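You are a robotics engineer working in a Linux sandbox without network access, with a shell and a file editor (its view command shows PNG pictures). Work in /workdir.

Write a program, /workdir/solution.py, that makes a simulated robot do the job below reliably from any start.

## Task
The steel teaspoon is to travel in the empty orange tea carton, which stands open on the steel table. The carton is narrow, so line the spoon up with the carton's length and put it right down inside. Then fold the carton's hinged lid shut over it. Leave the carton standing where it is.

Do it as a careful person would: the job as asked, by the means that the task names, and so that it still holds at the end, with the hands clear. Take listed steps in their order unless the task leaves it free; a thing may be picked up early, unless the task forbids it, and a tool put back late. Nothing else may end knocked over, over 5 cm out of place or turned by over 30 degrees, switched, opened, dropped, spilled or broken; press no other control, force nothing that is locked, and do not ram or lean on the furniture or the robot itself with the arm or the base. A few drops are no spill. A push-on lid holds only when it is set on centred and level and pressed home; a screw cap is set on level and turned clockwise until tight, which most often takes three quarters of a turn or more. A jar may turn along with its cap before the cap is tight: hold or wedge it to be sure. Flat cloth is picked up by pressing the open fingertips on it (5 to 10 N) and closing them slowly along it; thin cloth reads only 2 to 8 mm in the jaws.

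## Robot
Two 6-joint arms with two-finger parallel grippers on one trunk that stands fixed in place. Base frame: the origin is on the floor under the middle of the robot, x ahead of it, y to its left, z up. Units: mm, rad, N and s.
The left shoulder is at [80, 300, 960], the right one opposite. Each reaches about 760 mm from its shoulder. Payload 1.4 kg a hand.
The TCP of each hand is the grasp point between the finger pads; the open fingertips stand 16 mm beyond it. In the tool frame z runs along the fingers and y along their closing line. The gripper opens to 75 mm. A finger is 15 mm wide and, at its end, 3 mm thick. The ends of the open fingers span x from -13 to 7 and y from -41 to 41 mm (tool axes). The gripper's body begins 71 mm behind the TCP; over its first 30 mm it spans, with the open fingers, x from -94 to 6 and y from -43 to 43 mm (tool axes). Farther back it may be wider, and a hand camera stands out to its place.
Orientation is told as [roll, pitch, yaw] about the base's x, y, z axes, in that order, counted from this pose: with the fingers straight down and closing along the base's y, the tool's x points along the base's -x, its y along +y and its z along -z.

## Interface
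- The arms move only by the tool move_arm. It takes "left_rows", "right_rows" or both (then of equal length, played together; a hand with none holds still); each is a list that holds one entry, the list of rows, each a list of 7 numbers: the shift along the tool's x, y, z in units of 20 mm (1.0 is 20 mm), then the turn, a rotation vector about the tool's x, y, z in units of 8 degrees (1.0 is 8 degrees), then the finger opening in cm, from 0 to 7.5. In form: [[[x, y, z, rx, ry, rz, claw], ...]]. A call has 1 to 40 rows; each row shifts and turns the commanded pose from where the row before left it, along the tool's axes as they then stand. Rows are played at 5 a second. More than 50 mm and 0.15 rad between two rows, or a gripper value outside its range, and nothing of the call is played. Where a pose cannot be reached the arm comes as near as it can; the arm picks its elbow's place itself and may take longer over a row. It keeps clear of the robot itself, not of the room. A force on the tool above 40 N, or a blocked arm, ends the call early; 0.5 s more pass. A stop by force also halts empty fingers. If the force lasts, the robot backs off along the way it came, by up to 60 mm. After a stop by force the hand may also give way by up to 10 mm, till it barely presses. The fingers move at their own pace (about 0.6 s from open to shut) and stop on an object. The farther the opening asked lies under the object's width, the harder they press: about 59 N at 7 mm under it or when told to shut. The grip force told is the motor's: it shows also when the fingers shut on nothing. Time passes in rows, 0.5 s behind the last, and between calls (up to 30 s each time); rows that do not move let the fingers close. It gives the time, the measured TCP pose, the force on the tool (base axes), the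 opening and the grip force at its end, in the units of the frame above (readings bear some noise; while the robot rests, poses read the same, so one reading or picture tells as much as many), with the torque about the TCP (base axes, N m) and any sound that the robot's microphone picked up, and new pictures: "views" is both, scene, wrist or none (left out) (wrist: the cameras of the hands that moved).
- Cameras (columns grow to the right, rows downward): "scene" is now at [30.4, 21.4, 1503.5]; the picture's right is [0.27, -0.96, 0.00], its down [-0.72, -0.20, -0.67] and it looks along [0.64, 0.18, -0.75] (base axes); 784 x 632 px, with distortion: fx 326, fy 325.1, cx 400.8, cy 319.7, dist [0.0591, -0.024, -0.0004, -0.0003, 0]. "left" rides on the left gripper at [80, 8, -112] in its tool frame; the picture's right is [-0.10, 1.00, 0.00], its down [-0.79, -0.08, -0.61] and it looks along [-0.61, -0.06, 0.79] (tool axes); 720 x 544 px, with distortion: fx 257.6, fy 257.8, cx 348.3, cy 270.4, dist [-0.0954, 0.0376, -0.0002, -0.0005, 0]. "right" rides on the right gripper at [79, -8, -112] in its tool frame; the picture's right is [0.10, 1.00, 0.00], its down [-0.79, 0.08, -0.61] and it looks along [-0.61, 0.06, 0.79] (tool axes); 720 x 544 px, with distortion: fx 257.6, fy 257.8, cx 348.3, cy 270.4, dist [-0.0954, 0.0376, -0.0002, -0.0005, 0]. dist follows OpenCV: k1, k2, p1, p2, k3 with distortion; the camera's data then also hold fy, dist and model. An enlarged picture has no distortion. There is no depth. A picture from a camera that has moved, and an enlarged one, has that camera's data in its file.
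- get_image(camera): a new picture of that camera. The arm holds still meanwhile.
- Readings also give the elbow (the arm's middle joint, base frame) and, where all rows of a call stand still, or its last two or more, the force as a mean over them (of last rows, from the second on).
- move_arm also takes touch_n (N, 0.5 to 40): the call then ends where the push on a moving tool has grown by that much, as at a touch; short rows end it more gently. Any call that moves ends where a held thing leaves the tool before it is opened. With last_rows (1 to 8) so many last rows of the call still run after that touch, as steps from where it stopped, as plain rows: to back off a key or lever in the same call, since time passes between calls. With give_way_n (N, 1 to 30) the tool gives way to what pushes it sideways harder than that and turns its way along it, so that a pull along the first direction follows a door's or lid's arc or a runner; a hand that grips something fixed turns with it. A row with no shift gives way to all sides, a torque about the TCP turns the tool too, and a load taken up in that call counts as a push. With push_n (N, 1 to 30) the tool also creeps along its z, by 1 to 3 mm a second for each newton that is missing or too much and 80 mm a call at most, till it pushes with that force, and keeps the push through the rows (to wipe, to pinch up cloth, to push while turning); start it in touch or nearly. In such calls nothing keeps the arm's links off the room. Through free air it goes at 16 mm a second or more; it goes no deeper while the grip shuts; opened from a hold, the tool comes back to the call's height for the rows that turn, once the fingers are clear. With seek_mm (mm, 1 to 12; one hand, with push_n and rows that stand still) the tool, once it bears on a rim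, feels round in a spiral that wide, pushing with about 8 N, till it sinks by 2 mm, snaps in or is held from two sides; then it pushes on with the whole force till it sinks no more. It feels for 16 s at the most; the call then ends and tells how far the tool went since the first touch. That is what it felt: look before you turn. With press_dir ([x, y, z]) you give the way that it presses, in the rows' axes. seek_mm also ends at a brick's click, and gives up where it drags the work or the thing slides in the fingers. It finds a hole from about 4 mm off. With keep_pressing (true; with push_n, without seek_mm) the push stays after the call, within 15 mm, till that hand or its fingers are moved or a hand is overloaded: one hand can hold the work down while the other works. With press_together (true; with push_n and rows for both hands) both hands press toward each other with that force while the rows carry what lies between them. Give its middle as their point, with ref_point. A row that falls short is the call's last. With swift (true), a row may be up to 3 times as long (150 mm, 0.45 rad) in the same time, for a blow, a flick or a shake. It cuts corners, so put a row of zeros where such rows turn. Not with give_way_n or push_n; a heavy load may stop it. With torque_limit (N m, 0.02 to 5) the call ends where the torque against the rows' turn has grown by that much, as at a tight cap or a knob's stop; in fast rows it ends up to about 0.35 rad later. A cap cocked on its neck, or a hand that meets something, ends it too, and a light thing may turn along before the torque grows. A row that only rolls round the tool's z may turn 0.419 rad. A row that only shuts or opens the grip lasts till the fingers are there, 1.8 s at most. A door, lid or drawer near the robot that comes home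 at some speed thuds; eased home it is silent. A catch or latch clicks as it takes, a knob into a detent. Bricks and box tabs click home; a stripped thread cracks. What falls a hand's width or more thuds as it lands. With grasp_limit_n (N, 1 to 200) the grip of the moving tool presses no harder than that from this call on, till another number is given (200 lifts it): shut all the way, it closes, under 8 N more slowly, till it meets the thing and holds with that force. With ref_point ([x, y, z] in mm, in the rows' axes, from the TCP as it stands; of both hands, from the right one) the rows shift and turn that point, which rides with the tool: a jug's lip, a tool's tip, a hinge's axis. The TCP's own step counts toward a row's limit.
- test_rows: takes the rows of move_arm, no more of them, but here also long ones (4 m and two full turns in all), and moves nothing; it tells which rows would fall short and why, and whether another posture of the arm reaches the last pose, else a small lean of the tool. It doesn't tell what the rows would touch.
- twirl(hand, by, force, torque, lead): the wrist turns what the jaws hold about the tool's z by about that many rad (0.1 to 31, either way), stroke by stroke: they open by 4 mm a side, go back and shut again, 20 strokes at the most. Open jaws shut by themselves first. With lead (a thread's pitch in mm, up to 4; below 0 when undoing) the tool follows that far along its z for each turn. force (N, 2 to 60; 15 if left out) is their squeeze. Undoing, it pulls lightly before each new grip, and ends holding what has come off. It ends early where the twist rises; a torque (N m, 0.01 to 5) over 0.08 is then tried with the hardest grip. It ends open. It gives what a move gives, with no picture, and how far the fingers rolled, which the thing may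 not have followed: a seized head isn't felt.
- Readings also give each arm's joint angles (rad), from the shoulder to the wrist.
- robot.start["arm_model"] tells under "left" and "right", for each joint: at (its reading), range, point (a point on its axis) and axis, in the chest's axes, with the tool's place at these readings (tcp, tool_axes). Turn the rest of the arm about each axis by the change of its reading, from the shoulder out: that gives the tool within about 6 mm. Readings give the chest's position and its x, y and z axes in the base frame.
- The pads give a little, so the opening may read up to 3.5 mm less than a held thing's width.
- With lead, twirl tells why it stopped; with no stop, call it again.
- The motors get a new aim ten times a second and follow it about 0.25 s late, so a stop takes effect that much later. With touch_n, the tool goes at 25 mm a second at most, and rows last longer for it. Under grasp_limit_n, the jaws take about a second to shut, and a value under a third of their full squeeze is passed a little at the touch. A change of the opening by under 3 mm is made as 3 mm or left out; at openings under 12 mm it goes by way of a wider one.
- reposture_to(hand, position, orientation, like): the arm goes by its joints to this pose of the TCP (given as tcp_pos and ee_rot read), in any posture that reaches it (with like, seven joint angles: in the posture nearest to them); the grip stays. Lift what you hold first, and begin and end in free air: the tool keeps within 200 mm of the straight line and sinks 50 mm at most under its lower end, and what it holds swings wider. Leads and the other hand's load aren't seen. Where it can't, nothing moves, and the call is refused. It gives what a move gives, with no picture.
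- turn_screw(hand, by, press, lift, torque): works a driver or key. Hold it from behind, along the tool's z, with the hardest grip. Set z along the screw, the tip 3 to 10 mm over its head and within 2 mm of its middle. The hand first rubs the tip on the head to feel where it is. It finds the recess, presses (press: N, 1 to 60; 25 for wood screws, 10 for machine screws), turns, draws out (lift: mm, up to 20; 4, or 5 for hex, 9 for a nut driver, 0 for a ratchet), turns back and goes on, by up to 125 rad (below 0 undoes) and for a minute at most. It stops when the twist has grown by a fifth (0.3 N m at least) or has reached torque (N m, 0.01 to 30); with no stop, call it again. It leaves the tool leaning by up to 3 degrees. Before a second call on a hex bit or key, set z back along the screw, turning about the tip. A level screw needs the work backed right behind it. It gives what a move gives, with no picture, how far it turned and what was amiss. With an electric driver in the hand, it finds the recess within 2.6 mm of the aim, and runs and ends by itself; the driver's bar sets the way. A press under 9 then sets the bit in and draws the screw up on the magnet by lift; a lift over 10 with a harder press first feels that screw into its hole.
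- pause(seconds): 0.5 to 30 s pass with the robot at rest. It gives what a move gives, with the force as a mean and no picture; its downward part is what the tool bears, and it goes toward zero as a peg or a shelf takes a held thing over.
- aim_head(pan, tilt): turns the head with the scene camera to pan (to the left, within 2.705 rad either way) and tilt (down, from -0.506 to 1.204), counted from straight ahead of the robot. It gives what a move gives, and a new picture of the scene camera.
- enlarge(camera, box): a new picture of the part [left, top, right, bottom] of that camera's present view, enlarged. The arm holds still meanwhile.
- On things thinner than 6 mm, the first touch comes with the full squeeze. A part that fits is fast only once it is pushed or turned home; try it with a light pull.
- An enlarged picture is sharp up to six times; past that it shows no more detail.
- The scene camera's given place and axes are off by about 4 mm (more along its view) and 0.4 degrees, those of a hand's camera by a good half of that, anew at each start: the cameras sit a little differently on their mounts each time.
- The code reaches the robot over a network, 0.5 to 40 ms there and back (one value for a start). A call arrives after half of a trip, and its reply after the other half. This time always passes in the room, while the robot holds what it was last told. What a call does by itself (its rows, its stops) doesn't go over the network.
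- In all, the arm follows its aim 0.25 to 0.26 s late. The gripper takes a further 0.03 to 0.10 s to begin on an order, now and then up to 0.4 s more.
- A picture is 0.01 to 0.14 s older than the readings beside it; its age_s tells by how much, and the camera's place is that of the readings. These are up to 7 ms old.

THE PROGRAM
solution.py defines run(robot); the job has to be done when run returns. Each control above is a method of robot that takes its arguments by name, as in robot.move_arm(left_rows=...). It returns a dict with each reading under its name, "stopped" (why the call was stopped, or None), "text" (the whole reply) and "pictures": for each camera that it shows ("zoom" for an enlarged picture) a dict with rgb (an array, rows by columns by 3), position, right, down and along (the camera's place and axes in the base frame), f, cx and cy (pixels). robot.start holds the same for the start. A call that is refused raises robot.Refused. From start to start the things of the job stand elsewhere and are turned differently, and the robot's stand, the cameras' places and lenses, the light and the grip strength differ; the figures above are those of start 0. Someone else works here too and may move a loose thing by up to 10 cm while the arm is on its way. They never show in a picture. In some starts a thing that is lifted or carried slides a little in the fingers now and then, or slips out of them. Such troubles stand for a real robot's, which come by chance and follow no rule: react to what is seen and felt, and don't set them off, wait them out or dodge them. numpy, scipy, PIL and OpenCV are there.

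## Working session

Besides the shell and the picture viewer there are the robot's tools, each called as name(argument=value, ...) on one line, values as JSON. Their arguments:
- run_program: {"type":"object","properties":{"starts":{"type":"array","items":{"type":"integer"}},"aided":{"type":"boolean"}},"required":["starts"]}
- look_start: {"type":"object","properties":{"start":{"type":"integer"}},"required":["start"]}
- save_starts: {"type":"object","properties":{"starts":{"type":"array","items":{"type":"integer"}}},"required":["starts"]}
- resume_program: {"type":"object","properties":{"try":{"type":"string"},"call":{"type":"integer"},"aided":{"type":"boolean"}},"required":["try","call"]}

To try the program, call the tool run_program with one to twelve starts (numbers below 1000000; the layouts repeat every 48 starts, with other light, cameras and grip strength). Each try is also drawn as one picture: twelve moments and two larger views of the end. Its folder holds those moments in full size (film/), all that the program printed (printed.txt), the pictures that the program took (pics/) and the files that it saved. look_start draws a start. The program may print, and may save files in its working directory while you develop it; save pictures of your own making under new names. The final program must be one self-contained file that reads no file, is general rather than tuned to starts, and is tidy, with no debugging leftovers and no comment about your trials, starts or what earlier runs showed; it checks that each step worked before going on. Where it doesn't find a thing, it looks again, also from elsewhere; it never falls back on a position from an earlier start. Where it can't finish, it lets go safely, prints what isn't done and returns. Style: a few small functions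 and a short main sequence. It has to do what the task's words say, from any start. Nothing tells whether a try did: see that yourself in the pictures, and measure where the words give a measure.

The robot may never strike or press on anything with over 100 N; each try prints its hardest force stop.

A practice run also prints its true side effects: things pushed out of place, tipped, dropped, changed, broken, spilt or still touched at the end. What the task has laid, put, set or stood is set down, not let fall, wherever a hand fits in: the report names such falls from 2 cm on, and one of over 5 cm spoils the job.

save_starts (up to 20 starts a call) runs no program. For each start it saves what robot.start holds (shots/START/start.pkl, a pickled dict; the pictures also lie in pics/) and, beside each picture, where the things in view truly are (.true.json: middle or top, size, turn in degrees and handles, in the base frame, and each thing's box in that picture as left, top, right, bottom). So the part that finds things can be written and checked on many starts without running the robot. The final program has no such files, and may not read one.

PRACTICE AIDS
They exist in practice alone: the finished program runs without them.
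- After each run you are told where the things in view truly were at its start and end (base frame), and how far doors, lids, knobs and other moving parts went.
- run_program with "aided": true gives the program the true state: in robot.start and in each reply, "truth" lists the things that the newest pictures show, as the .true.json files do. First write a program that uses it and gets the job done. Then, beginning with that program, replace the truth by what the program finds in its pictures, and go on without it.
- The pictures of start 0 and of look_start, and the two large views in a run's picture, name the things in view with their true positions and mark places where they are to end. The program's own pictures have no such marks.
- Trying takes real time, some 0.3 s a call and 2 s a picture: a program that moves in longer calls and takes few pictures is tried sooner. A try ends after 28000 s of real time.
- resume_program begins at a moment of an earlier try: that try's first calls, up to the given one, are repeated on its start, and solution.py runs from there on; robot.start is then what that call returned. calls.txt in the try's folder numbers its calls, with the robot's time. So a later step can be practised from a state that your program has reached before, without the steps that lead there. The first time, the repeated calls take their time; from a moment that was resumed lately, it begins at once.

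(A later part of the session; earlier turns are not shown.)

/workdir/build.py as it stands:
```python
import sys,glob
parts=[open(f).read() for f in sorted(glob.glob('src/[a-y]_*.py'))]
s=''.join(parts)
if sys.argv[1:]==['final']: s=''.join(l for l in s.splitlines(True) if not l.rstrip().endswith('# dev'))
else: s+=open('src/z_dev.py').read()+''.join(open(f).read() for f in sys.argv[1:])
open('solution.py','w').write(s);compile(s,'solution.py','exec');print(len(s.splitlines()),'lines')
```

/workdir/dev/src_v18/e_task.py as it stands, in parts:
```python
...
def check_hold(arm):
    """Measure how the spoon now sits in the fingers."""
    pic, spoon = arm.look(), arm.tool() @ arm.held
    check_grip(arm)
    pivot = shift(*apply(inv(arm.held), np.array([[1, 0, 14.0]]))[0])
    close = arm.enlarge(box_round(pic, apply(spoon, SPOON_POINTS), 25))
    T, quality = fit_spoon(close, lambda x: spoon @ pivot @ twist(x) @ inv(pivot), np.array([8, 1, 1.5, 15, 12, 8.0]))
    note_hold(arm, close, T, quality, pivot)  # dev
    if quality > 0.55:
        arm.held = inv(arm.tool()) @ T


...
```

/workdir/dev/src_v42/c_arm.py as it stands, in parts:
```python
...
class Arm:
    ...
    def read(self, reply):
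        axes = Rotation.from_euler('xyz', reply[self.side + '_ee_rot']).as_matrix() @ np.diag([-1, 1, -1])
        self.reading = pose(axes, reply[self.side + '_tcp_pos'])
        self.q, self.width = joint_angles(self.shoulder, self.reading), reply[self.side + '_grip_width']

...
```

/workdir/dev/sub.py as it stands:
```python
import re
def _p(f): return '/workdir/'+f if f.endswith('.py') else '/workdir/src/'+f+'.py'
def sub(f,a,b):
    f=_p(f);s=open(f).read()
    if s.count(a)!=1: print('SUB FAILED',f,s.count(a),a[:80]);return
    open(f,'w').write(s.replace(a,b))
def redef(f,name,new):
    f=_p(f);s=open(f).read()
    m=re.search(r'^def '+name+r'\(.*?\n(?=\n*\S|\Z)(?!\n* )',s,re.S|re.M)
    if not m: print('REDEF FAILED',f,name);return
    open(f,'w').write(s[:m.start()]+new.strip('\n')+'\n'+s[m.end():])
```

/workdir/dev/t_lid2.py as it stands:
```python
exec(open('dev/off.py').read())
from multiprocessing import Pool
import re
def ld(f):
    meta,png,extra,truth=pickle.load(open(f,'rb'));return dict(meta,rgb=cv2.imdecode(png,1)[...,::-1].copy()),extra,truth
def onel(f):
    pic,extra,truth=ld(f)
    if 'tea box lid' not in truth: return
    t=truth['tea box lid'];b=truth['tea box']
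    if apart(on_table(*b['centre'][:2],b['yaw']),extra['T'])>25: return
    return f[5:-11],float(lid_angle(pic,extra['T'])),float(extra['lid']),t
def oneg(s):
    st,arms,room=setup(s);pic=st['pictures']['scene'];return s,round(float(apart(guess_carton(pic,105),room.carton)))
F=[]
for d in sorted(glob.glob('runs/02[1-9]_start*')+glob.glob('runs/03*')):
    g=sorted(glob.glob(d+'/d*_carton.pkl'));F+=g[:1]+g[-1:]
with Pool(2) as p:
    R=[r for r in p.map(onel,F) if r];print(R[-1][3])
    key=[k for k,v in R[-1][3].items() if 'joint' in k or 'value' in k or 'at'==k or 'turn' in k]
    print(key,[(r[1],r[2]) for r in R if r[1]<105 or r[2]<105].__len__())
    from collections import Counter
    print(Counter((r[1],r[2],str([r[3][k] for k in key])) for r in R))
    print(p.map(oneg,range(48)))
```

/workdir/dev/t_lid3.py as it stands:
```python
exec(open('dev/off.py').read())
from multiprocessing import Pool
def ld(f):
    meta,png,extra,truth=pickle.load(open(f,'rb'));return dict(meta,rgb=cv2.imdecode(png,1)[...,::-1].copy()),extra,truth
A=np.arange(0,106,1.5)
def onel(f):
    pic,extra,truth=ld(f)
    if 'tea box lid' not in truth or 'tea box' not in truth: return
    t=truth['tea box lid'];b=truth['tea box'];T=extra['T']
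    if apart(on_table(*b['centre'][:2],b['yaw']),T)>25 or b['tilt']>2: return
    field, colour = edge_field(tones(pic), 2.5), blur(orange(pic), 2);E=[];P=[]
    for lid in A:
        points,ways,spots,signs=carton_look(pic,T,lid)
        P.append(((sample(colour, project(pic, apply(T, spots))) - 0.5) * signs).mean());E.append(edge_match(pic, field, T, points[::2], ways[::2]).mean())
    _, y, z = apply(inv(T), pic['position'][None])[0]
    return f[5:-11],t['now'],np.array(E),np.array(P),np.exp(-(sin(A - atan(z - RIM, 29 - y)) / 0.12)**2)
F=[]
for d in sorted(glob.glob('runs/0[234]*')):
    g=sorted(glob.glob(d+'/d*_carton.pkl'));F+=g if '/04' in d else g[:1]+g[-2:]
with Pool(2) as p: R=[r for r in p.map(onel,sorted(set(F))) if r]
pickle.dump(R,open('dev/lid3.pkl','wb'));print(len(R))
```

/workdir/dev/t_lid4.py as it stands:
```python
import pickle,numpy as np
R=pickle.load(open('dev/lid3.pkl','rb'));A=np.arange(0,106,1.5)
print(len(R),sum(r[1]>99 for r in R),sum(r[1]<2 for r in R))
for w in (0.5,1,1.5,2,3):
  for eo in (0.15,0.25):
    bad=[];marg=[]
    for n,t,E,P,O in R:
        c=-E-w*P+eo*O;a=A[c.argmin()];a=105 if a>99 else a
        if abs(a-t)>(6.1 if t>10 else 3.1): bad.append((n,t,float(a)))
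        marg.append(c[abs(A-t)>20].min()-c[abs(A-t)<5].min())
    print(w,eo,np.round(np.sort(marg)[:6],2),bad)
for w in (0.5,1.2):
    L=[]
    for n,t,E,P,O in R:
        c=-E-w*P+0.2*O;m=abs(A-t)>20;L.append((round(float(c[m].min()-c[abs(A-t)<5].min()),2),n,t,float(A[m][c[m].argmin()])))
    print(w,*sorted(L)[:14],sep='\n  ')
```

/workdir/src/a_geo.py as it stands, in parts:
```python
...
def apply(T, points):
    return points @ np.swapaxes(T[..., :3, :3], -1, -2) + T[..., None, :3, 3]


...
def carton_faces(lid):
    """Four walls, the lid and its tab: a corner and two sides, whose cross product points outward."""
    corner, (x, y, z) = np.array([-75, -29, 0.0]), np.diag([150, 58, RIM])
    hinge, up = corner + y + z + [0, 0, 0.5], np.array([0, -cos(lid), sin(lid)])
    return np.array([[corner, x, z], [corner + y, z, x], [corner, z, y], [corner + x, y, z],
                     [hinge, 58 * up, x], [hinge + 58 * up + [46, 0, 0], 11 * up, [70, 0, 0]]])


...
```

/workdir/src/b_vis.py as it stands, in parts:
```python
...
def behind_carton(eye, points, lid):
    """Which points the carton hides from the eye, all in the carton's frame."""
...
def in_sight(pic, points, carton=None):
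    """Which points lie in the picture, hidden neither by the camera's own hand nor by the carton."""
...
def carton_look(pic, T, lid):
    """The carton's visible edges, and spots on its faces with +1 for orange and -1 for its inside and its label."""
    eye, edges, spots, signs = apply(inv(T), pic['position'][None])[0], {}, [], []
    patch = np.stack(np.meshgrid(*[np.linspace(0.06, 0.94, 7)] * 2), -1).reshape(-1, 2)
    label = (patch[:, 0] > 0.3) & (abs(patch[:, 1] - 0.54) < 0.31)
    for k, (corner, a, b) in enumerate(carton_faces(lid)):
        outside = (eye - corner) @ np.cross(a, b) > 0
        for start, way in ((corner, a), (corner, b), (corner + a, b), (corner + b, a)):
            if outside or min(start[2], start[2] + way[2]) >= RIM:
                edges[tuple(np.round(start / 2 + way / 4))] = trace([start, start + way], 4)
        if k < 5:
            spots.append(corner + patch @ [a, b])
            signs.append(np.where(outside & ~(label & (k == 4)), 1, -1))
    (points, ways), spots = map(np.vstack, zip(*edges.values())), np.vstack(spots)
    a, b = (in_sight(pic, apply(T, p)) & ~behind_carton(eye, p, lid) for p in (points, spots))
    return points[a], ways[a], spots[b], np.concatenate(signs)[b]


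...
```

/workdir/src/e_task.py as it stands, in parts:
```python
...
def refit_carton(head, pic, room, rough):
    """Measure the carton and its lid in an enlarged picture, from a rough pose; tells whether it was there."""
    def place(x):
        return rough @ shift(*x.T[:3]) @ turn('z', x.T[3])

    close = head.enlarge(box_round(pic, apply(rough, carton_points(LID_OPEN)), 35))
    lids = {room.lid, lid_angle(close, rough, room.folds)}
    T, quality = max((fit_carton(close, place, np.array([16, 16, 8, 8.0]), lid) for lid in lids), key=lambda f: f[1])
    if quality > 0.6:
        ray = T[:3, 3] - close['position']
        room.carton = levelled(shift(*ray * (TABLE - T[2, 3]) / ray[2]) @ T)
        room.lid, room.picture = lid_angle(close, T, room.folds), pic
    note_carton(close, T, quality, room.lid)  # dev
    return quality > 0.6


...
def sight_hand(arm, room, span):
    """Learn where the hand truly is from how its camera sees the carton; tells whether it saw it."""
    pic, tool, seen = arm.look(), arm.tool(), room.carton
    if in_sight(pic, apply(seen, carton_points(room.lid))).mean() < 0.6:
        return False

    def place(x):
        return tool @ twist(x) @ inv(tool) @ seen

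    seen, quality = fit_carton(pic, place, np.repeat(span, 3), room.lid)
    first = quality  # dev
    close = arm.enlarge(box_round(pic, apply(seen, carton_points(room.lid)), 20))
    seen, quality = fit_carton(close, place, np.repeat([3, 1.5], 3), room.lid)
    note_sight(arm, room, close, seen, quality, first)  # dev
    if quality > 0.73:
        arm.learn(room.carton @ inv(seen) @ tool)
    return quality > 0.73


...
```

```bash
cd /workdir && python - <<'EOF'
exec(open('dev/sub.py').read())
sub('a_geo',"corner + y + z + [0, 0, 0.5]","corner + y + z + [0, 0, 1]")
sub('b_vis',"""    a, b = (in_sight(pic, apply(T, p)) & ~behind_carton(eye, p, lid) for p in (points, spots))
""","""    a, b = (in_sight(pic, apply(T, p)) & ~behind_carton(eye, p, lid) for p in (points, spots))
    a &= (abs(points[:, 0] - 6) > 35) | (norm(points[:, 1:] - corner[1:], axis=1) > 0.1)    # the tab's root is unmarked
""")
sub('e_task',"""    if quality > 0.6:
        ray""","""    if quality > 0.55:
        ray""")
sub('e_task',"""    return quality > 0.6
""","""    return quality > 0.55
""")
sub('e_task',"""    if quality > 0.73:""","""    if quality > 0.75:""")
sub('e_task',"""    return quality > 0.73""","""    return quality > 0.75""")
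EOF
python build.py; sed -i 's/lid_angle(pic,extra\[.T.\])/lid_angle(pic,extra["T"],t["now"]<50)/; s/runs\/02\[1-9\]_start\*/runs\/04[3]_start*/' dev/t_lid2.py; OMP_NUM_THREADS=1 python dev/t_lid2.py | cut -c1-900;  OMP_NUM_THREADS=1 python dev/t_lid3.py; python dev/t_lid4.py | sed -n '4,5p;27,34p'
```

```text
1413 lines
{'name': 'tea box lid', 'centre': [647.0, 119.0, 1036.0], 'handles': [[655.0, 113.0, 1067.0]], 'moves': 'turns', 'axis': [0.07, 1.0, 0.0], 'pivot': [639.0, 120.0, 1005.0], 'now': 105.0, 'shut_open': [0.0, 105.0]}
[] 27
Counter({(105.0, 105.0, '[]'): 54, (0.0, 0.0, '[]'): 14, (1.5, 1.5, '[]'): 4, (0.0, 1.5, '[]'): 3, (3.0, 3.0, '[]'): 2, (105.0, 0.0, '[]'): 2, (96.0, 96.0, '[]'): 1, (99.0, 99.0, '[]'): 1})
[(0, 7), (1, 3), (2, 4), (3, 9), (4, 7), (5, 6), (6, 4), (7, 4), (8, 9), (9, 6), (10, 5), (11, 7), (12, 7), (13, 3), (14, 14), (15, 3), (16, 2), (17, 6), (18, 4), (19, 6), (20, 7), (21, 3), (22, 9), (23, 2), (24, 8), (25, 10), (26, 1), (27, 11), (28, 9), (29, 11), (30, 11), (31, 12), (32, 3), (33, 7), (34, 5), (35, 4), (36, 5), (37, 4), (38, 119), (39, 5), (40, 8), (41, 2), (42, 8), (43, 7), (44, 3), (45, 6), (46, 7), (47, 13)]
264
1 0.15 [0.02 0.04 0.07 0.07 0.07 0.07] [('033_start69/d29', 3.0, 7.5)]
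1 0.25 [-0.01 -0.    0.02  0.04  0.07  0.07] [('029_start35/d01', 105.0, 85.5), ('029_start35/d37', 105.0, 93.0), ('029_start44/d42', 97.1, 105.0), ('033_start69/d29', 3.0, 7.5)]
1.2
  (0.02, '034_start234/d01', 105.0, 3.0)
  (0.04, '043_start45/d01', 105.0, 84.0)
  (0.05, '029_start35/d01', 105.0, 84.0)
  (0.06, '029_start35/d37', 105.0, 84.0)
  (0.07, '024_start45/d01', 105.0, 82.5)
  (0.07, '024_start45/d19', 105.0, 82.5)
  (0.07, '025_start45/d01', 105.0, 82.5)
```

run_program(starts=[282,93,94,109,110,135,143,100], aided=true)

```text
start 282: the program ran to its end; ended at 208 s after 133 calls; force stops 0; side effects: none; picture: runs/044_start282/film.png
truly, at the start (base frame, mm): teaspoon middle [479.0, -99.0, 911.0], turned -73.0 degrees; tea box middle [709.0, 45.0, 954.0], turned 86.0 degrees; tea box lid middle [672.0, 48.0, 1036.0], turned to 105.0 degrees (shut 0.0, open 105.0); can opener head middle [295.0, 593.0, 917.0], slid to -0.0 (shut 0.0, open 100.0); red jar lid middle [598.0, 428.0, 907.0], turned -90.0 degrees
truly, at the end (base frame, mm): tea box middle [709.0, 47.0, 954.0], turned 86.0 degrees; tea box lid middle [712.0, 47.0, 1005.0], turned to -0.0 degrees (shut 0.0, open 105.0); can opener head middle [295.0, 593.0, 917.0], slid to -0.0 (shut 0.0, open 100.0); red jar lid middle [598.0, 428.0, 907.0], turned -90.0 degrees
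truly, parts that move: tea box lid turns from 0 (shut) to 105 (open) degrees: 105 at the start, -0 to 105 on the way, -0 at the end; can opener head slides from 0 (shut) to 100 (open) mm: -0 at the start, -0 to -0 on the way, -0 at the end; can opener crank turns from 0 (shut) to 360 (open) degrees: 0 at the start, 0 to 0 on the way, 0 at the end
PICK 136 r f0 s-35 p16 l0 k0 | DIP 123/20 | in [2.0, -11.0, 11.0] 13 | FOLD l 0 | T0:-0.31 | T0:-0.30 | T0:-0.33 | DONE lid 0.0 | cpu 45 calls 133

start 93: the program ran to its end; ended at 208 s after 134 calls; force stops 0; side effects: none; picture: runs/044_start93/film.png
truly, at the start (base frame, mm): teaspoon middle [514.0, -61.0, 911.0], turned -108.0 degrees; tea box middle [610.0, 122.0, 954.0], turned -94.0 degrees; tea box lid middle [647.0, 119.0, 1036.0], turned to 105.0 degrees (shut 0.0, open 105.0); red jar lid middle [581.0, 450.0, 907.0], turned -90.0 degrees; can opener head middle [395.0, 693.0, 917.0], slid to -0.0 (shut 0.0, open 100.0); can opener crank middle [303.0, 693.0, 1017.0], turned to 0.0 degrees (shut 0.0, open 360.0)
truly, at the end (base frame, mm): teaspoon middle [623.0, 126.0, 915.0], turned -107.0 degrees; tea box middle [614.0, 123.0, 954.0], turned -95.0 degrees; tea box lid middle [611.0, 123.0, 1005.0], turned to -0.0 degrees (shut 0.0, open 105.0); red jar lid middle [581.0, 450.0, 907.0], turned -90.0 degrees; can opener crank middle [303.0, 693.0, 1017.0], turned to 0.0 degrees (shut 0.0, open 360.0)
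truly, parts that move: tea box lid turns from 0 (shut) to 105 (open) degrees: 105 at the start, -0 to 105 on the way, -0 at the end; can opener head slides from 0 (shut) to 100 (open) mm: -0 at the start, -0 to -0 on the way, -0 at the end; can opener crank turns from 0 (shut) to 360 (open) degrees: 0 at the start, 0 to 0 on the way, 0 at the end
PICK 87 r f0 s-44 p24 l7 k0 | DIP 59/3 | in [-5.0, 6.0, 11.0] 18 | FOLD l 47 | T0:-0.22 | T0:-0.23 | T0:-0.28 | DONE lid 0.0 | cpu 41 calls 134

start 94: the program ran to its end; ended at 265 s after 164 calls; force stops 0; side effects: none; picture: runs/044_start94/film.png
truly, at the start (base frame, mm): teaspoon middle [506.0, 20.0, 911.0], turned -62.0 degrees; tea box middle [651.0, 207.0, 954.0], turned -112.0 degrees; tea box lid middle [685.0, 193.0, 1036.0], turned to 105.0 degrees (shut 0.0, open 105.0); red jar lid middle [548.0, 612.0, 907.0], turned -90.0 degrees; can opener head middle [245.0, 693.0, 917.0], slid to -0.0 (shut 0.0, open 100.0); can opener crank middle [153.0, 693.0, 1017.0], turned to 0.0 degrees (shut 0.0, open 360.0)
truly, at the end (base frame, mm): teaspoon middle [662.0, 206.0, 915.0], turned -121.0 degrees; tea box middle [651.0, 208.0, 954.0], turned -112.0 degrees; tea box lid middle [648.0, 209.0, 1005.0], turned to -0.0 degrees (shut 0.0, open 105.0)
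truly, parts that move: tea box lid turns from 0 (shut) to 105 (open) degrees: 105 at the start, -0 to 105 on the way, -0 at the end; can opener head slides from 0 (shut) to 100 (open) mm: -0 at the start, -0 to -0 on the way, -0 at the end; can opener crank turns from 0 (shut) to 360 (open) degrees: 0 at the start, 0 to 0 on the way, 0 at the end
STAGE 88 l f180 s1 p-24 l0 k0 | PICK 59 l f0 s-33 p-24 l0 k0 | DIP 56/4 | in [-2.0, 9.0, 11.0] 5 | FOLD l 55 | T0:-0.10 | T0:-0.16 | T0:-0.14 | DONE lid 0.0 | cpu 57 calls 164

start 109: the program ran to its end; ended at 330 s after 218 calls; force stops 0; side effects: none; picture: runs/044_start109/film.png
truly, at the start (base frame, mm): teaspoon middle [737.0, -118.0, 911.0], turned 106.0 degrees; tea box middle [587.0, 118.0, 954.0], turned -91.0 degrees; tea box lid middle [624.0, 117.0, 1036.0], turned to 105.0 degrees (shut 0.0, open 105.0); red jar lid middle [699.0, 400.0, 907.0], turned -90.0 degrees; can opener head middle [445.0, 643.0, 917.0], slid to -0.0 (shut 0.0, open 100.0); can opener crank middle [353.0, 643.0, 1017.0], turned to 0.0 degrees (shut 0.0, open 360.0)
truly, at the end (base frame, mm): teaspoon middle [597.0, 123.0, 915.0], turned -101.0 degrees; tea box middle [587.0, 120.0, 954.0], turned -90.0 degrees; tea box lid middle [584.0, 119.0, 1005.0], turned to -0.0 degrees (shut 0.0, open 105.0); can opener crank middle [353.0, 643.0, 1017.0], turned to 0.0 degrees (shut 0.0, open 360.0); can opener head middle [445.0, 643.0, 917.0], slid to -0.0 (shut 0.0, open 100.0)
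truly, parts that move: tea box lid turns from 0 (shut) to 105 (open) degrees: 105 at the start, -0 to 105 on the way, -0 at the end; can opener head slides from 0 (shut) to 100 (open) mm: -0 at the start, -0 to -0 on the way, -0 at the end; can opener crank turns from 0 (shut) to 360 (open) degrees: 0 at the start, 0 to 0 on the way, 0 at the end; silver drive wheel turns from 0 (shut) to 360 (open) degrees: 0 at the start, 0 to 0 on the way, 0 at the end
STAGE 262 r f180 s1 p-40 l-49 k-15 | STAGE 119 r f0 s1 p-32 l0 k-15 | PICK 65 r f0 s-32 p0 l-7 k0 | DIP 58/3 | in [-3.0, 10.0, 11.0] 9 | FOLD r 30 | T0:-0.28 | T0:-0.22 | T0:-0.20 | DONE lid 0.0 | cpu 60 calls 218

start 110: the program ran to its end; ended at 292 s after 187 calls; force stops 0; side effects: none; picture: runs/044_start110/film.png
truly, at the start (base frame, mm): teaspoon middle [489.0, -83.0, 911.0], turned -19.0 degrees; tea box middle [639.0, 249.0, 954.0], turned -76.0 degrees; tea box lid middle [675.0, 258.0, 1036.0], turned to 105.0 degrees (shut 0.0, open 105.0); can opener head middle [295.0, 643.0, 917.0], slid to -0.0 (shut 0.0, open 100.0); red jar lid middle [598.0, 516.0, 907.0], turned -90.0 degrees
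truly, at the end (base frame, mm): teaspoon middle [651.0, 247.0, 915.0], turned 114.0 degrees; tea box middle [641.0, 248.0, 954.0], turned -76.0 degrees; tea box lid middle [638.0, 247.0, 1005.0], turned to -0.0 degrees (shut 0.0, open 105.0); can opener head middle [295.0, 643.0, 917.0], slid to -0.0 (shut 0.0, open 100.0); red jar lid middle [598.0, 516.0, 907.0], turned -90.0 degrees
truly, parts that move: tea box lid turns from 0 (shut) to 105 (open) degrees: 105 at the start, -0 to 105 on the way, -0 at the end; can opener head slides from 0 (shut) to 100 (open) mm: -0 at the start, -0 to -0 on the way, -0 at the end; can opener crank turns from 0 (shut) to 360 (open) degrees: 0 at the start, 0 to 0 on the way, 0 at the end
STAGE 89 l f180 s1 p-40 l0 k0 | ! the spoon slipped | STAGE 92 l f180 s-10 p-32 l0 k0 | PICK 58 l f0 s-32 p-16 l14 k0 | DIP 55/4 | in [3.0, 10.0, 11.0] 0 | FOLD l 45 | T0:-0.15 | T0:-0.24 | T0:-0.25 | DONE lid 0.0 | cpu 60 calls 187

start 135: the program ran to its end; ended at 281 s after 176 calls; force stops 0; side effects: none; picture: runs/044_start135/film.png
truly, at the start (base frame, mm): teaspoon middle [770.0, -133.0, 911.0], turned 23.0 degrees; tea box middle [635.0, 43.0, 954.0], turned -83.0 degrees; tea box lid middle [672.0, 47.0, 1036.0], turned to 105.0 degrees (shut 0.0, open 105.0); silver drive wheel middle [270.0, 543.0, 953.0], turned to 0.0 degrees (shut 0.0, open 360.0); can opener head middle [245.0, 543.0, 917.0], slid to -0.0 (shut 0.0, open 100.0); can opener crank middle [153.0, 543.0, 1017.0], turned to 0.0 degrees (shut 0.0, open 360.0)
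truly, at the end (base frame, mm): tea box middle [635.0, 37.0, 954.0], turned -83.0 degrees; tea box lid middle [632.0, 36.0, 1005.0], turned to -0.0 degrees (shut 0.0, open 105.0); can opener crank middle [153.0, 543.0, 1017.0], turned to 0.0 degrees (shut 0.0, open 360.0); can opener head middle [245.0, 543.0, 917.0], slid to -0.0 (shut 0.0, open 100.0)
truly, parts that move: tea box lid turns from 0 (shut) to 105 (open) degrees: 105 at the start, -0 to 105 on the way, -0 at the end; silver drive wheel turns from 0 (shut) to 360 (open) degrees: 0 at the start, 0 to 0 on the way, 0 at the end; can opener head slides from 0 (shut) to 100 (open) mm: -0 at the start, -0 to -0 on the way, -0 at the end; can opener crank turns from 0 (shut) to 360 (open) degrees: 0 at the start, 0 to 0 on the way, 0 at the end
STAGE 184 r f180 s-56 p-48 l-14 k0 | PICK 61 l f0 s-33 p8 l-14 k0 | ! the spoon is not where it was | PICK 59 l f0 s-33 p8 l0 k0 | DIP 55/5 | in [2.0, 11.0, 11.0] 18 | FOLD l 53 | T0:-0.08 | T0:-0.12 | T0:-0.11 | DONE lid 0.0 | cpu 66 calls 176

start 143: the program ran to its end; ended at 287 s after 179 calls; force stops 0; side effects: none; picture: runs/044_start143/film.png
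truly, at the start (base frame, mm): teaspoon middle [689.0, -105.0, 911.0], turned -115.0 degrees; tea box middle [644.0, 63.0, 954.0], turned -97.0 degrees; tea box lid middle [681.0, 58.0, 1036.0], turned to 105.0 degrees (shut 0.0, open 105.0); can opener head middle [295.0, 643.0, 917.0], slid to -0.0 (shut 0.0, open 100.0); can opener crank middle [203.0, 643.0, 1017.0], turned to 0.0 degrees (shut 0.0, open 360.0); red jar lid middle [740.0, 400.0, 907.0], turned -90.0 degrees
truly, at the end (base frame, mm): tea box middle [643.0, 64.0, 954.0], turned -97.0 degrees; tea box lid middle [640.0, 63.0, 1005.0], turned to -0.0 degrees (shut 0.0, open 105.0); can opener crank middle [203.0, 643.0, 1017.0], turned to 0.0 degrees (shut 0.0, open 360.0); can opener head middle [295.0, 643.0, 917.0], slid to -0.0 (shut 0.0, open 100.0)
truly, parts that move: tea box lid turns from 0 (shut) to 105 (open) degrees: 105 at the start, -0 to 105 on the way, -0 at the end; can opener head slides from 0 (shut) to 100 (open) mm: -0 at the start, -0 to -0 on the way, -0 at the end; can opener crank turns from 0 (shut) to 360 (open) degrees: 0 at the start, 0 to 0 on the way, 0 at the end; silver drive wheel turns from 0 (shut) to 360 (open) degrees: 0 at the start, 0 to 0 on the way, 0 at the end
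STAGE 121 r f0 s12 p48 l14 k-15 | PICK 61 l f0 s-32 p-16 l0 k0 | DIP 58/4 | in [3.0, 11.0, 11.0] 18 | FOLD r 40 | T0:-0.13 | T0:-0.16 | T0:-0.16 | DONE lid 0.0 | cpu 62 calls 179

start 100: the program ran to its end; ended at 246 s after 164 calls; force stops 0; side effects: none; picture: runs/044_start100/film.png
truly, at the start (base frame, mm): teaspoon middle [456.0, 93.0, 911.0], turned 12.0 degrees; tea box middle [625.0, 86.0, 954.0], turned 136.0 degrees; tea box lid middle [599.0, 60.0, 1036.0], turned to 105.0 degrees (shut 0.0, open 105.0); red jar lid middle [548.0, 525.0, 907.0], turned -90.0 degrees; can opener head middle [245.0, 693.0, 917.0], slid to -0.0 (shut 0.0, open 100.0)
truly, at the end (base frame, mm): tea box middle [626.0, 85.0, 954.0], turned 136.0 degrees; tea box lid middle [628.0, 88.0, 1005.0], turned to -0.0 degrees (shut 0.0, open 105.0); red jar lid middle [548.0, 525.0, 907.0], turned -90.0 degrees
truly, parts that move: tea box lid turns from 0 (shut) to 105 (open) degrees: 105 at the start, -0 to 105 on the way, -0 at the end; can opener head slides from 0 (shut) to 100 (open) mm: -0 at the start, -0 to -0 on the way, -0 at the end
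STAGE 87 l f180 s1 p-16 l0 k0 | PICK 58 l f0 s-35 p0 l0 k0 | DIP 54/5 | in [-3.0, 4.0, 11.0] 0 | FOLD l 0 | T0:-0.40 | T0:-0.47 | T0:-0.44 | DONE lid 0.0 | cpu 50 calls 164
```

```bash
cd /workdir; ls; wc -l src/*.py; cat build.py
```

```text
build.py
cal.pkl
dev
err.pkl
mont.py
pics
runs
s0.txt
s1.txt
search0.py
shots
solution.py
src
start0
summ.py
t.py
t2.py
view
  227 src/a_geo.py
  272 src/b_vis.py
  116 src/c_arm.py
  323 src/d_plan.py
  396 src/e_task.py
   79 src/z_dev.py
 1413 total
import sys,glob
parts=[open(f).read() for f in sorted(glob.glob('src/[a-y]_*.py'))]
s=''.join(parts)
if sys.argv[1:]==['final']: s=''.join(l for l in s.splitlines(True) if not l.rstrip().endswith('# dev'))
else: s+=open('src/z_dev.py').read()+''.join(open(f).read() for f in sys.argv[1:])
open('solution.py','w').write(s);compile(s,'solution.py','exec');print(len(s.splitlines()),'lines')
```

```bash
cd /workdir; cat src/a_geo.py
```

```text
"""Put the teaspoon down inside the open tea carton and fold the carton's lid shut.

Lengths are in mm and angles in degrees. A pose is a 4 x 4 matrix, or a stack of them.
The carton's frame lies in the middle of its bottom, x along its length, the hinge at +y.
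The spoon's frame lies under its middle, x toward the bowl.
"""
from collections import namedtuple
from contextlib import suppress
from itertools import product

import cv2
import numpy as np
from numpy.linalg import inv, norm
from scipy.optimize import least_squares
from scipy.spatial.transform import Rotation

TABLE = 904.0                       # height of the table top
RIM, FLOOR = 100.0, 4.0             # the carton's rim and inner floor, above the table
LID_OPEN = 105.0
PARKED = np.array([0, -14, 74, 80, 0, 0.0])
WIDE, NARROW, LOOSE, SHUT = 40.0, 22.0, 16.0, 0.0       # finger openings
HOVER = 65.0
FLAT_END = -20.0                    # behind this place along the spoon, its handle lies low and flat
LEANS = np.array([0, -7, 7, -14, 14])
RANDOM = np.random.default_rng(0)

# Where along the spoon the fingers shut; the hand's tilt along the spoon, which way it faces, its tilt across, its yaw.
Grip = namedtuple('Grip', 'along pitch facing lean skew', defaults=(0, 0))
Push = namedtuple('Push', 'q lid past lever')


class Setback(Exception):
    """A step did not work out."""


class Slip(Setback):
    """The spoon has slipped in the fingers, or out of them."""


# ---------------------------------------------------------------- poses and searching

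def cos(angle):
    return np.cos(np.radians(angle))


def sin(angle):
    return np.sin(np.radians(angle))


def atan(y, x):
    return np.degrees(np.arctan2(y, x))


def over(value):
    return np.maximum(value, 0)


def pose(axes=np.eye(3), place=(0, 0, 0)):
    T = np.zeros(np.broadcast_shapes(np.shape(axes)[:-2], np.shape(place)[:-1]) + (4, 4))
    T[..., :3, :3], T[..., :3, 3], T[..., 3, 3] = axes, place, 1
    return T


def shift(x=0, y=0, z=0):
    return pose(place=np.stack(np.broadcast_arrays(x, y, z), -1))


def turn(axis, angle):
    i, j = {'x': (1, 2), 'y': (2, 0), 'z': (0, 1)}[axis]
    T, c, s = shift(np.zeros(np.shape(angle))), cos(angle), sin(angle)
    T[..., i, i], T[..., i, j], T[..., j, i], T[..., j, j] = c, -s, s, c
    return T


def twist(v):
    """The pose of a shift and a rotation vector."""
    return pose(Rotation.from_rotvec(v[..., 3:6], degrees=True).as_matrix(), v[..., :3])


def step(A, B):
    """The shift and the rotation vector from pose A to pose B, in A's axes."""
    T = inv(A) @ B
    return np.concatenate([T[..., :3, 3], Rotation.from_matrix(T[..., :3, :3]).as_rotvec(degrees=True)], -1)


def on_table(x, y, yaw):
    return shift(x, y, TABLE) @ turn('z', yaw)


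def levelled(T):
    return on_table(T[0, 3], T[1, 3], atan(T[1, 0], T[0, 0]))


def apply(T, points):
    return points @ np.swapaxes(T[..., :3, :3], -1, -2) + T[..., None, :3, 3]


def apart(A, B):
    """How far the ends of a thing move from pose A to pose B."""
    ends = np.array([[70.0, 0, 0], [-70, 0, 0]])
    return norm(apply(A, ends) - apply(B, ends), axis=-1).max(-1)


def trace(corners, spacing):
    """Points along a line through these corners, and the line's direction at each."""
    points, ways = [], []
    for a, b in zip(np.array(corners[:-1], float), np.array(corners[1:], float)):
        n = max(1, round(norm(b - a) / spacing))
        points += [a + (b - a) * (k + 0.5) / n for k in range(n)]
        ways += [(b - a) / norm(b - a)] * n
    return np.array(points), np.array(ways)


def evolve(cost, low, high, first=800, rounds=25, size=120):
    """Differential evolution: the best parameters within the bounds, and their cost."""
    X = RANDOM.uniform(low, high, (first, len(low)))
    C = cost(X)
    for _ in range(rounds):
        best = np.argsort(C)[:30]
        X, C = X[best], C[best]
        a, b, c = RANDOM.integers(0, [[12], [30], [30]], (3, size))
        new = np.clip(X[a] + RANDOM.uniform(0.2, 1, (size, 1)) * (X[b] - X[c]), low, high)
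        X, C = np.vstack([X, new]), np.r_[C, cost(new)]
    return X[C.argmin()], C.min()


# ---------------------------------------------------------------- shapes

SPOON_X = np.array([-70, -68.5, -65, -50, -30, -10, 10, 20, 24, 28, 34, 43, 52, 60, 66, 69, 70])
SPOON_Y = np.array([0, 3.2, 4.6, 4.5, 4.1, 3.1, 2.1, 2.4, 4, 9, 12.8, 14.6, 13.7, 10.7, 6.3, 3, 0])


def spoon_height(x):
    return np.interp(x, [-70, -50, -30, -10, 10, 20, 28, 45, 70], [2, 1.3, 3.3, 7.2, 12, 12, 9.5, 8, 9.5])


SPOON_SIDE = np.stack([SPOON_X, SPOON_Y, spoon_height(SPOON_X)], 1)
SPOON_OUTLINE = trace(np.vstack([SPOON_SIDE, SPOON_SIDE[-2::-1] * [1, -1, 1]]), 2.5)
SPOON_POINTS = np.vstack([trace(SPOON_SIDE[[0, 4, 6, 9]] * [1, 0, 1], 7)[0], SPOON_SIDE[[0, -1]],
                          SPOON_SIDE[9:15], SPOON_SIDE[9:15] * [1, -1, 1], [[45, 0, 0], [58, 0, 3]]])
RESTS = (0, 18), (180, 6), (155, 4), (205, 4)       # the rolls that the spoon can rest at, and how far they vary


def resting(roll):
    """The spoon's pose in the level frame under its handle, when it lies with this roll."""
    size = abs((roll + 180) % 360 - 180)
    height, pitch = (np.interp(size, [20, 155, 180], values) for values in ([7, 5, 8], [0, -3, 3.7]))
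    return shift(0, -5 * sin(roll), height) @ turn('y', pitch) @ turn('x', roll) @ shift(z=-7)


def carton_faces(lid):
    """Four walls, the lid and its tab: a corner and two sides, whose cross product points outward."""
    corner, (x, y, z) = np.array([-75, -29, 0.0]), np.diag([150, 58, RIM])
    hinge, up = corner + y + z + [0, 0, 1], np.array([0, -cos(lid), sin(lid)])
    return np.array([[corner, x, z], [corner + y, z, x], [corner, z, y], [corner + x, y, z],
                     [hinge, 58 * up, x], [hinge + 58 * up + [46, 0, 0], 11 * up, [70, 0, 0]]])


def carton_points(lid):
    """Points along the carton's rim, its upright edges and the outline of its lid."""
    *_, (hinge, up, x), (root, tab, wide) = carton_faces(lid)
    ends = [(-75, 29), (-75, -29), (75, -29), (75, 29)]
    return np.vstack([trace([(*end, RIM) for end in ends + ends[:1]], 6)[0],
                      trace([hinge, hinge + up, root + tab, root + tab + wide, hinge + up + x, hinge + x], 8)[0],
                      [(*end, z) for end in ends for z in range(20, 101, 16)], [hinge + up, hinge + up + x]])


def carton_distance(points, lid):
    """From points in the carton's frame to its walls and lid."""
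    x, y, z = np.moveaxis(points, -1, 0)
    dx, dy = abs(x) - 74, abs(y) - 28
    ring = np.hypot(over(dx), over(dy)) + over(-np.maximum(dx, dy))
    along, off = (29 - y) * cos(lid) + (z - RIM) * sin(lid), (y - 29) * sin(lid) + (z - RIM) * cos(lid)
    return np.minimum(np.hypot(ring, over(z - RIM)), np.sqrt(over(dx)**2 + over(abs(along - 30) - 30)**2 + off**2)) - 1


def hand_distance(points, opening):
    """From points in the tool's frame to the fingers, the gripper's body and the wrist."""
    x, y, z, most = points[..., 0], abs(points[..., 1]), points[..., 2], np.maximum
    back = most(np.minimum(0.95 * z - 19, 2.2 * z + 25), -94)
    outer = opening / 2 + np.minimum(most(5.4 - 0.18 * z, 2 - 0.42 * z), 24)
    finger = most(most(abs(z + 28) - 44, most(x - 6, 0.7 * (back - x))), most(opening / 2 - y, 0.93 * (y - outer)))
    body = most(most(abs(x + 44) - 50, y - 43), abs(z + 78) - 15)
    wrist = most(np.hypot(x + 44, y) - np.where(z > -145, 31, 45), abs(z + 190) - 100)
    return np.minimum(np.minimum(finger, body), wrist)


def hand_balls(opening):
    """Balls (x, y, z, radius) at the corners of the hand, the four at the fingertips first."""
    w = opening / 2
    half = [(6, w + 2.5, 16, 0), (-4, w + 2.5, 16, 0), (6, w + 4.5, 4, 0), (-16, w + 4.5, 4, 0),
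            (6, w + 7.5, -13, 0), (-31, w + 7.5, -13, 0), (6, w + 24, -51, 0), (-94, w + 24, -51, 0),
            (6, 43, -71, 0), (-94, 43, -71, 0), (-94, 43, -90, 0), (85, 8, -121, 21), (50, 8, -121, 12),
            (15, 8, -121, 12), (-44, 0, -166, 48), (-44, 0, -210, 45)]
    return np.array([(x, side * y, z, r) for x, y, z, r in half for side in (1, -1)])


SHUT_FINGERS = np.vstack([np.linspace(*hand_balls(SHUT)[[k, k + 8], :3], 16) for k in range(4)])


# ---------------------------------------------------------------- kinematics

UPPER_ARM, FOREARM, FOREARM_SET = 264.0, np.hypot(245, 60), atan(60, 245)


def links(shoulder, q):
    """Poses of the elbow, the wrist and the tool for joint angles q."""
    yaw, lift, bend, pitch, side, roll = np.moveaxis(q, -1, 0)
    elbow = shift(*shoulder) @ turn('z', yaw) @ shift(20) @ turn('y', lift) @ shift(z=UPPER_ARM)
    wrist = elbow @ turn('y', bend) @ shift(-60, 0, 245)
    tool = wrist @ turn('y', pitch) @ shift(z=74.1) @ turn('x', side) @ turn('z', roll) @ shift(44, 0, 166.2)
    return elbow, wrist, tool


def joint_angles(shoulder, T, least_bend=FOREARM_SET):
    """Joint angles for a tool pose; out of reach, the elbow's angle runs under the least bend."""
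    centre = (T @ [-44, 0, -166.2, 1])[..., :3] - shoulder
    yaw = atan(centre[..., 1], centre[..., 0])
    z = (turn('z', -yaw) @ T)[..., :3, 2]
    down, side = 180 - atan(z[..., 0], -z[..., 2]), atan(-z[..., 1], np.hypot(z[..., 0], z[..., 2]))
    x = (turn('x', -side) @ turn('y', -down) @ turn('z', -yaw) @ T)[..., :3, 0]
    out, up = norm(centre[..., :2], axis=-1) - 20 - 74.1 * sin(down), centre[..., 2] - 74.1 * cos(down)
    c, most = (out**2 + up**2 - UPPER_ARM**2 - FOREARM**2) / (2 * UPPER_ARM * FOREARM), cos(least_bend - FOREARM_SET)
    bend = np.degrees(np.arccos(np.clip(c, -1, most)))
    lift = atan(out, up) - atan(FOREARM * sin(bend), UPPER_ARM + FOREARM * cos(bend))
    bend = bend + FOREARM_SET
    return np.stack([yaw, lift, bend - 150 * over(c - most), down - lift - bend, side, atan(x[..., 1], x[..., 0])], -1)
```

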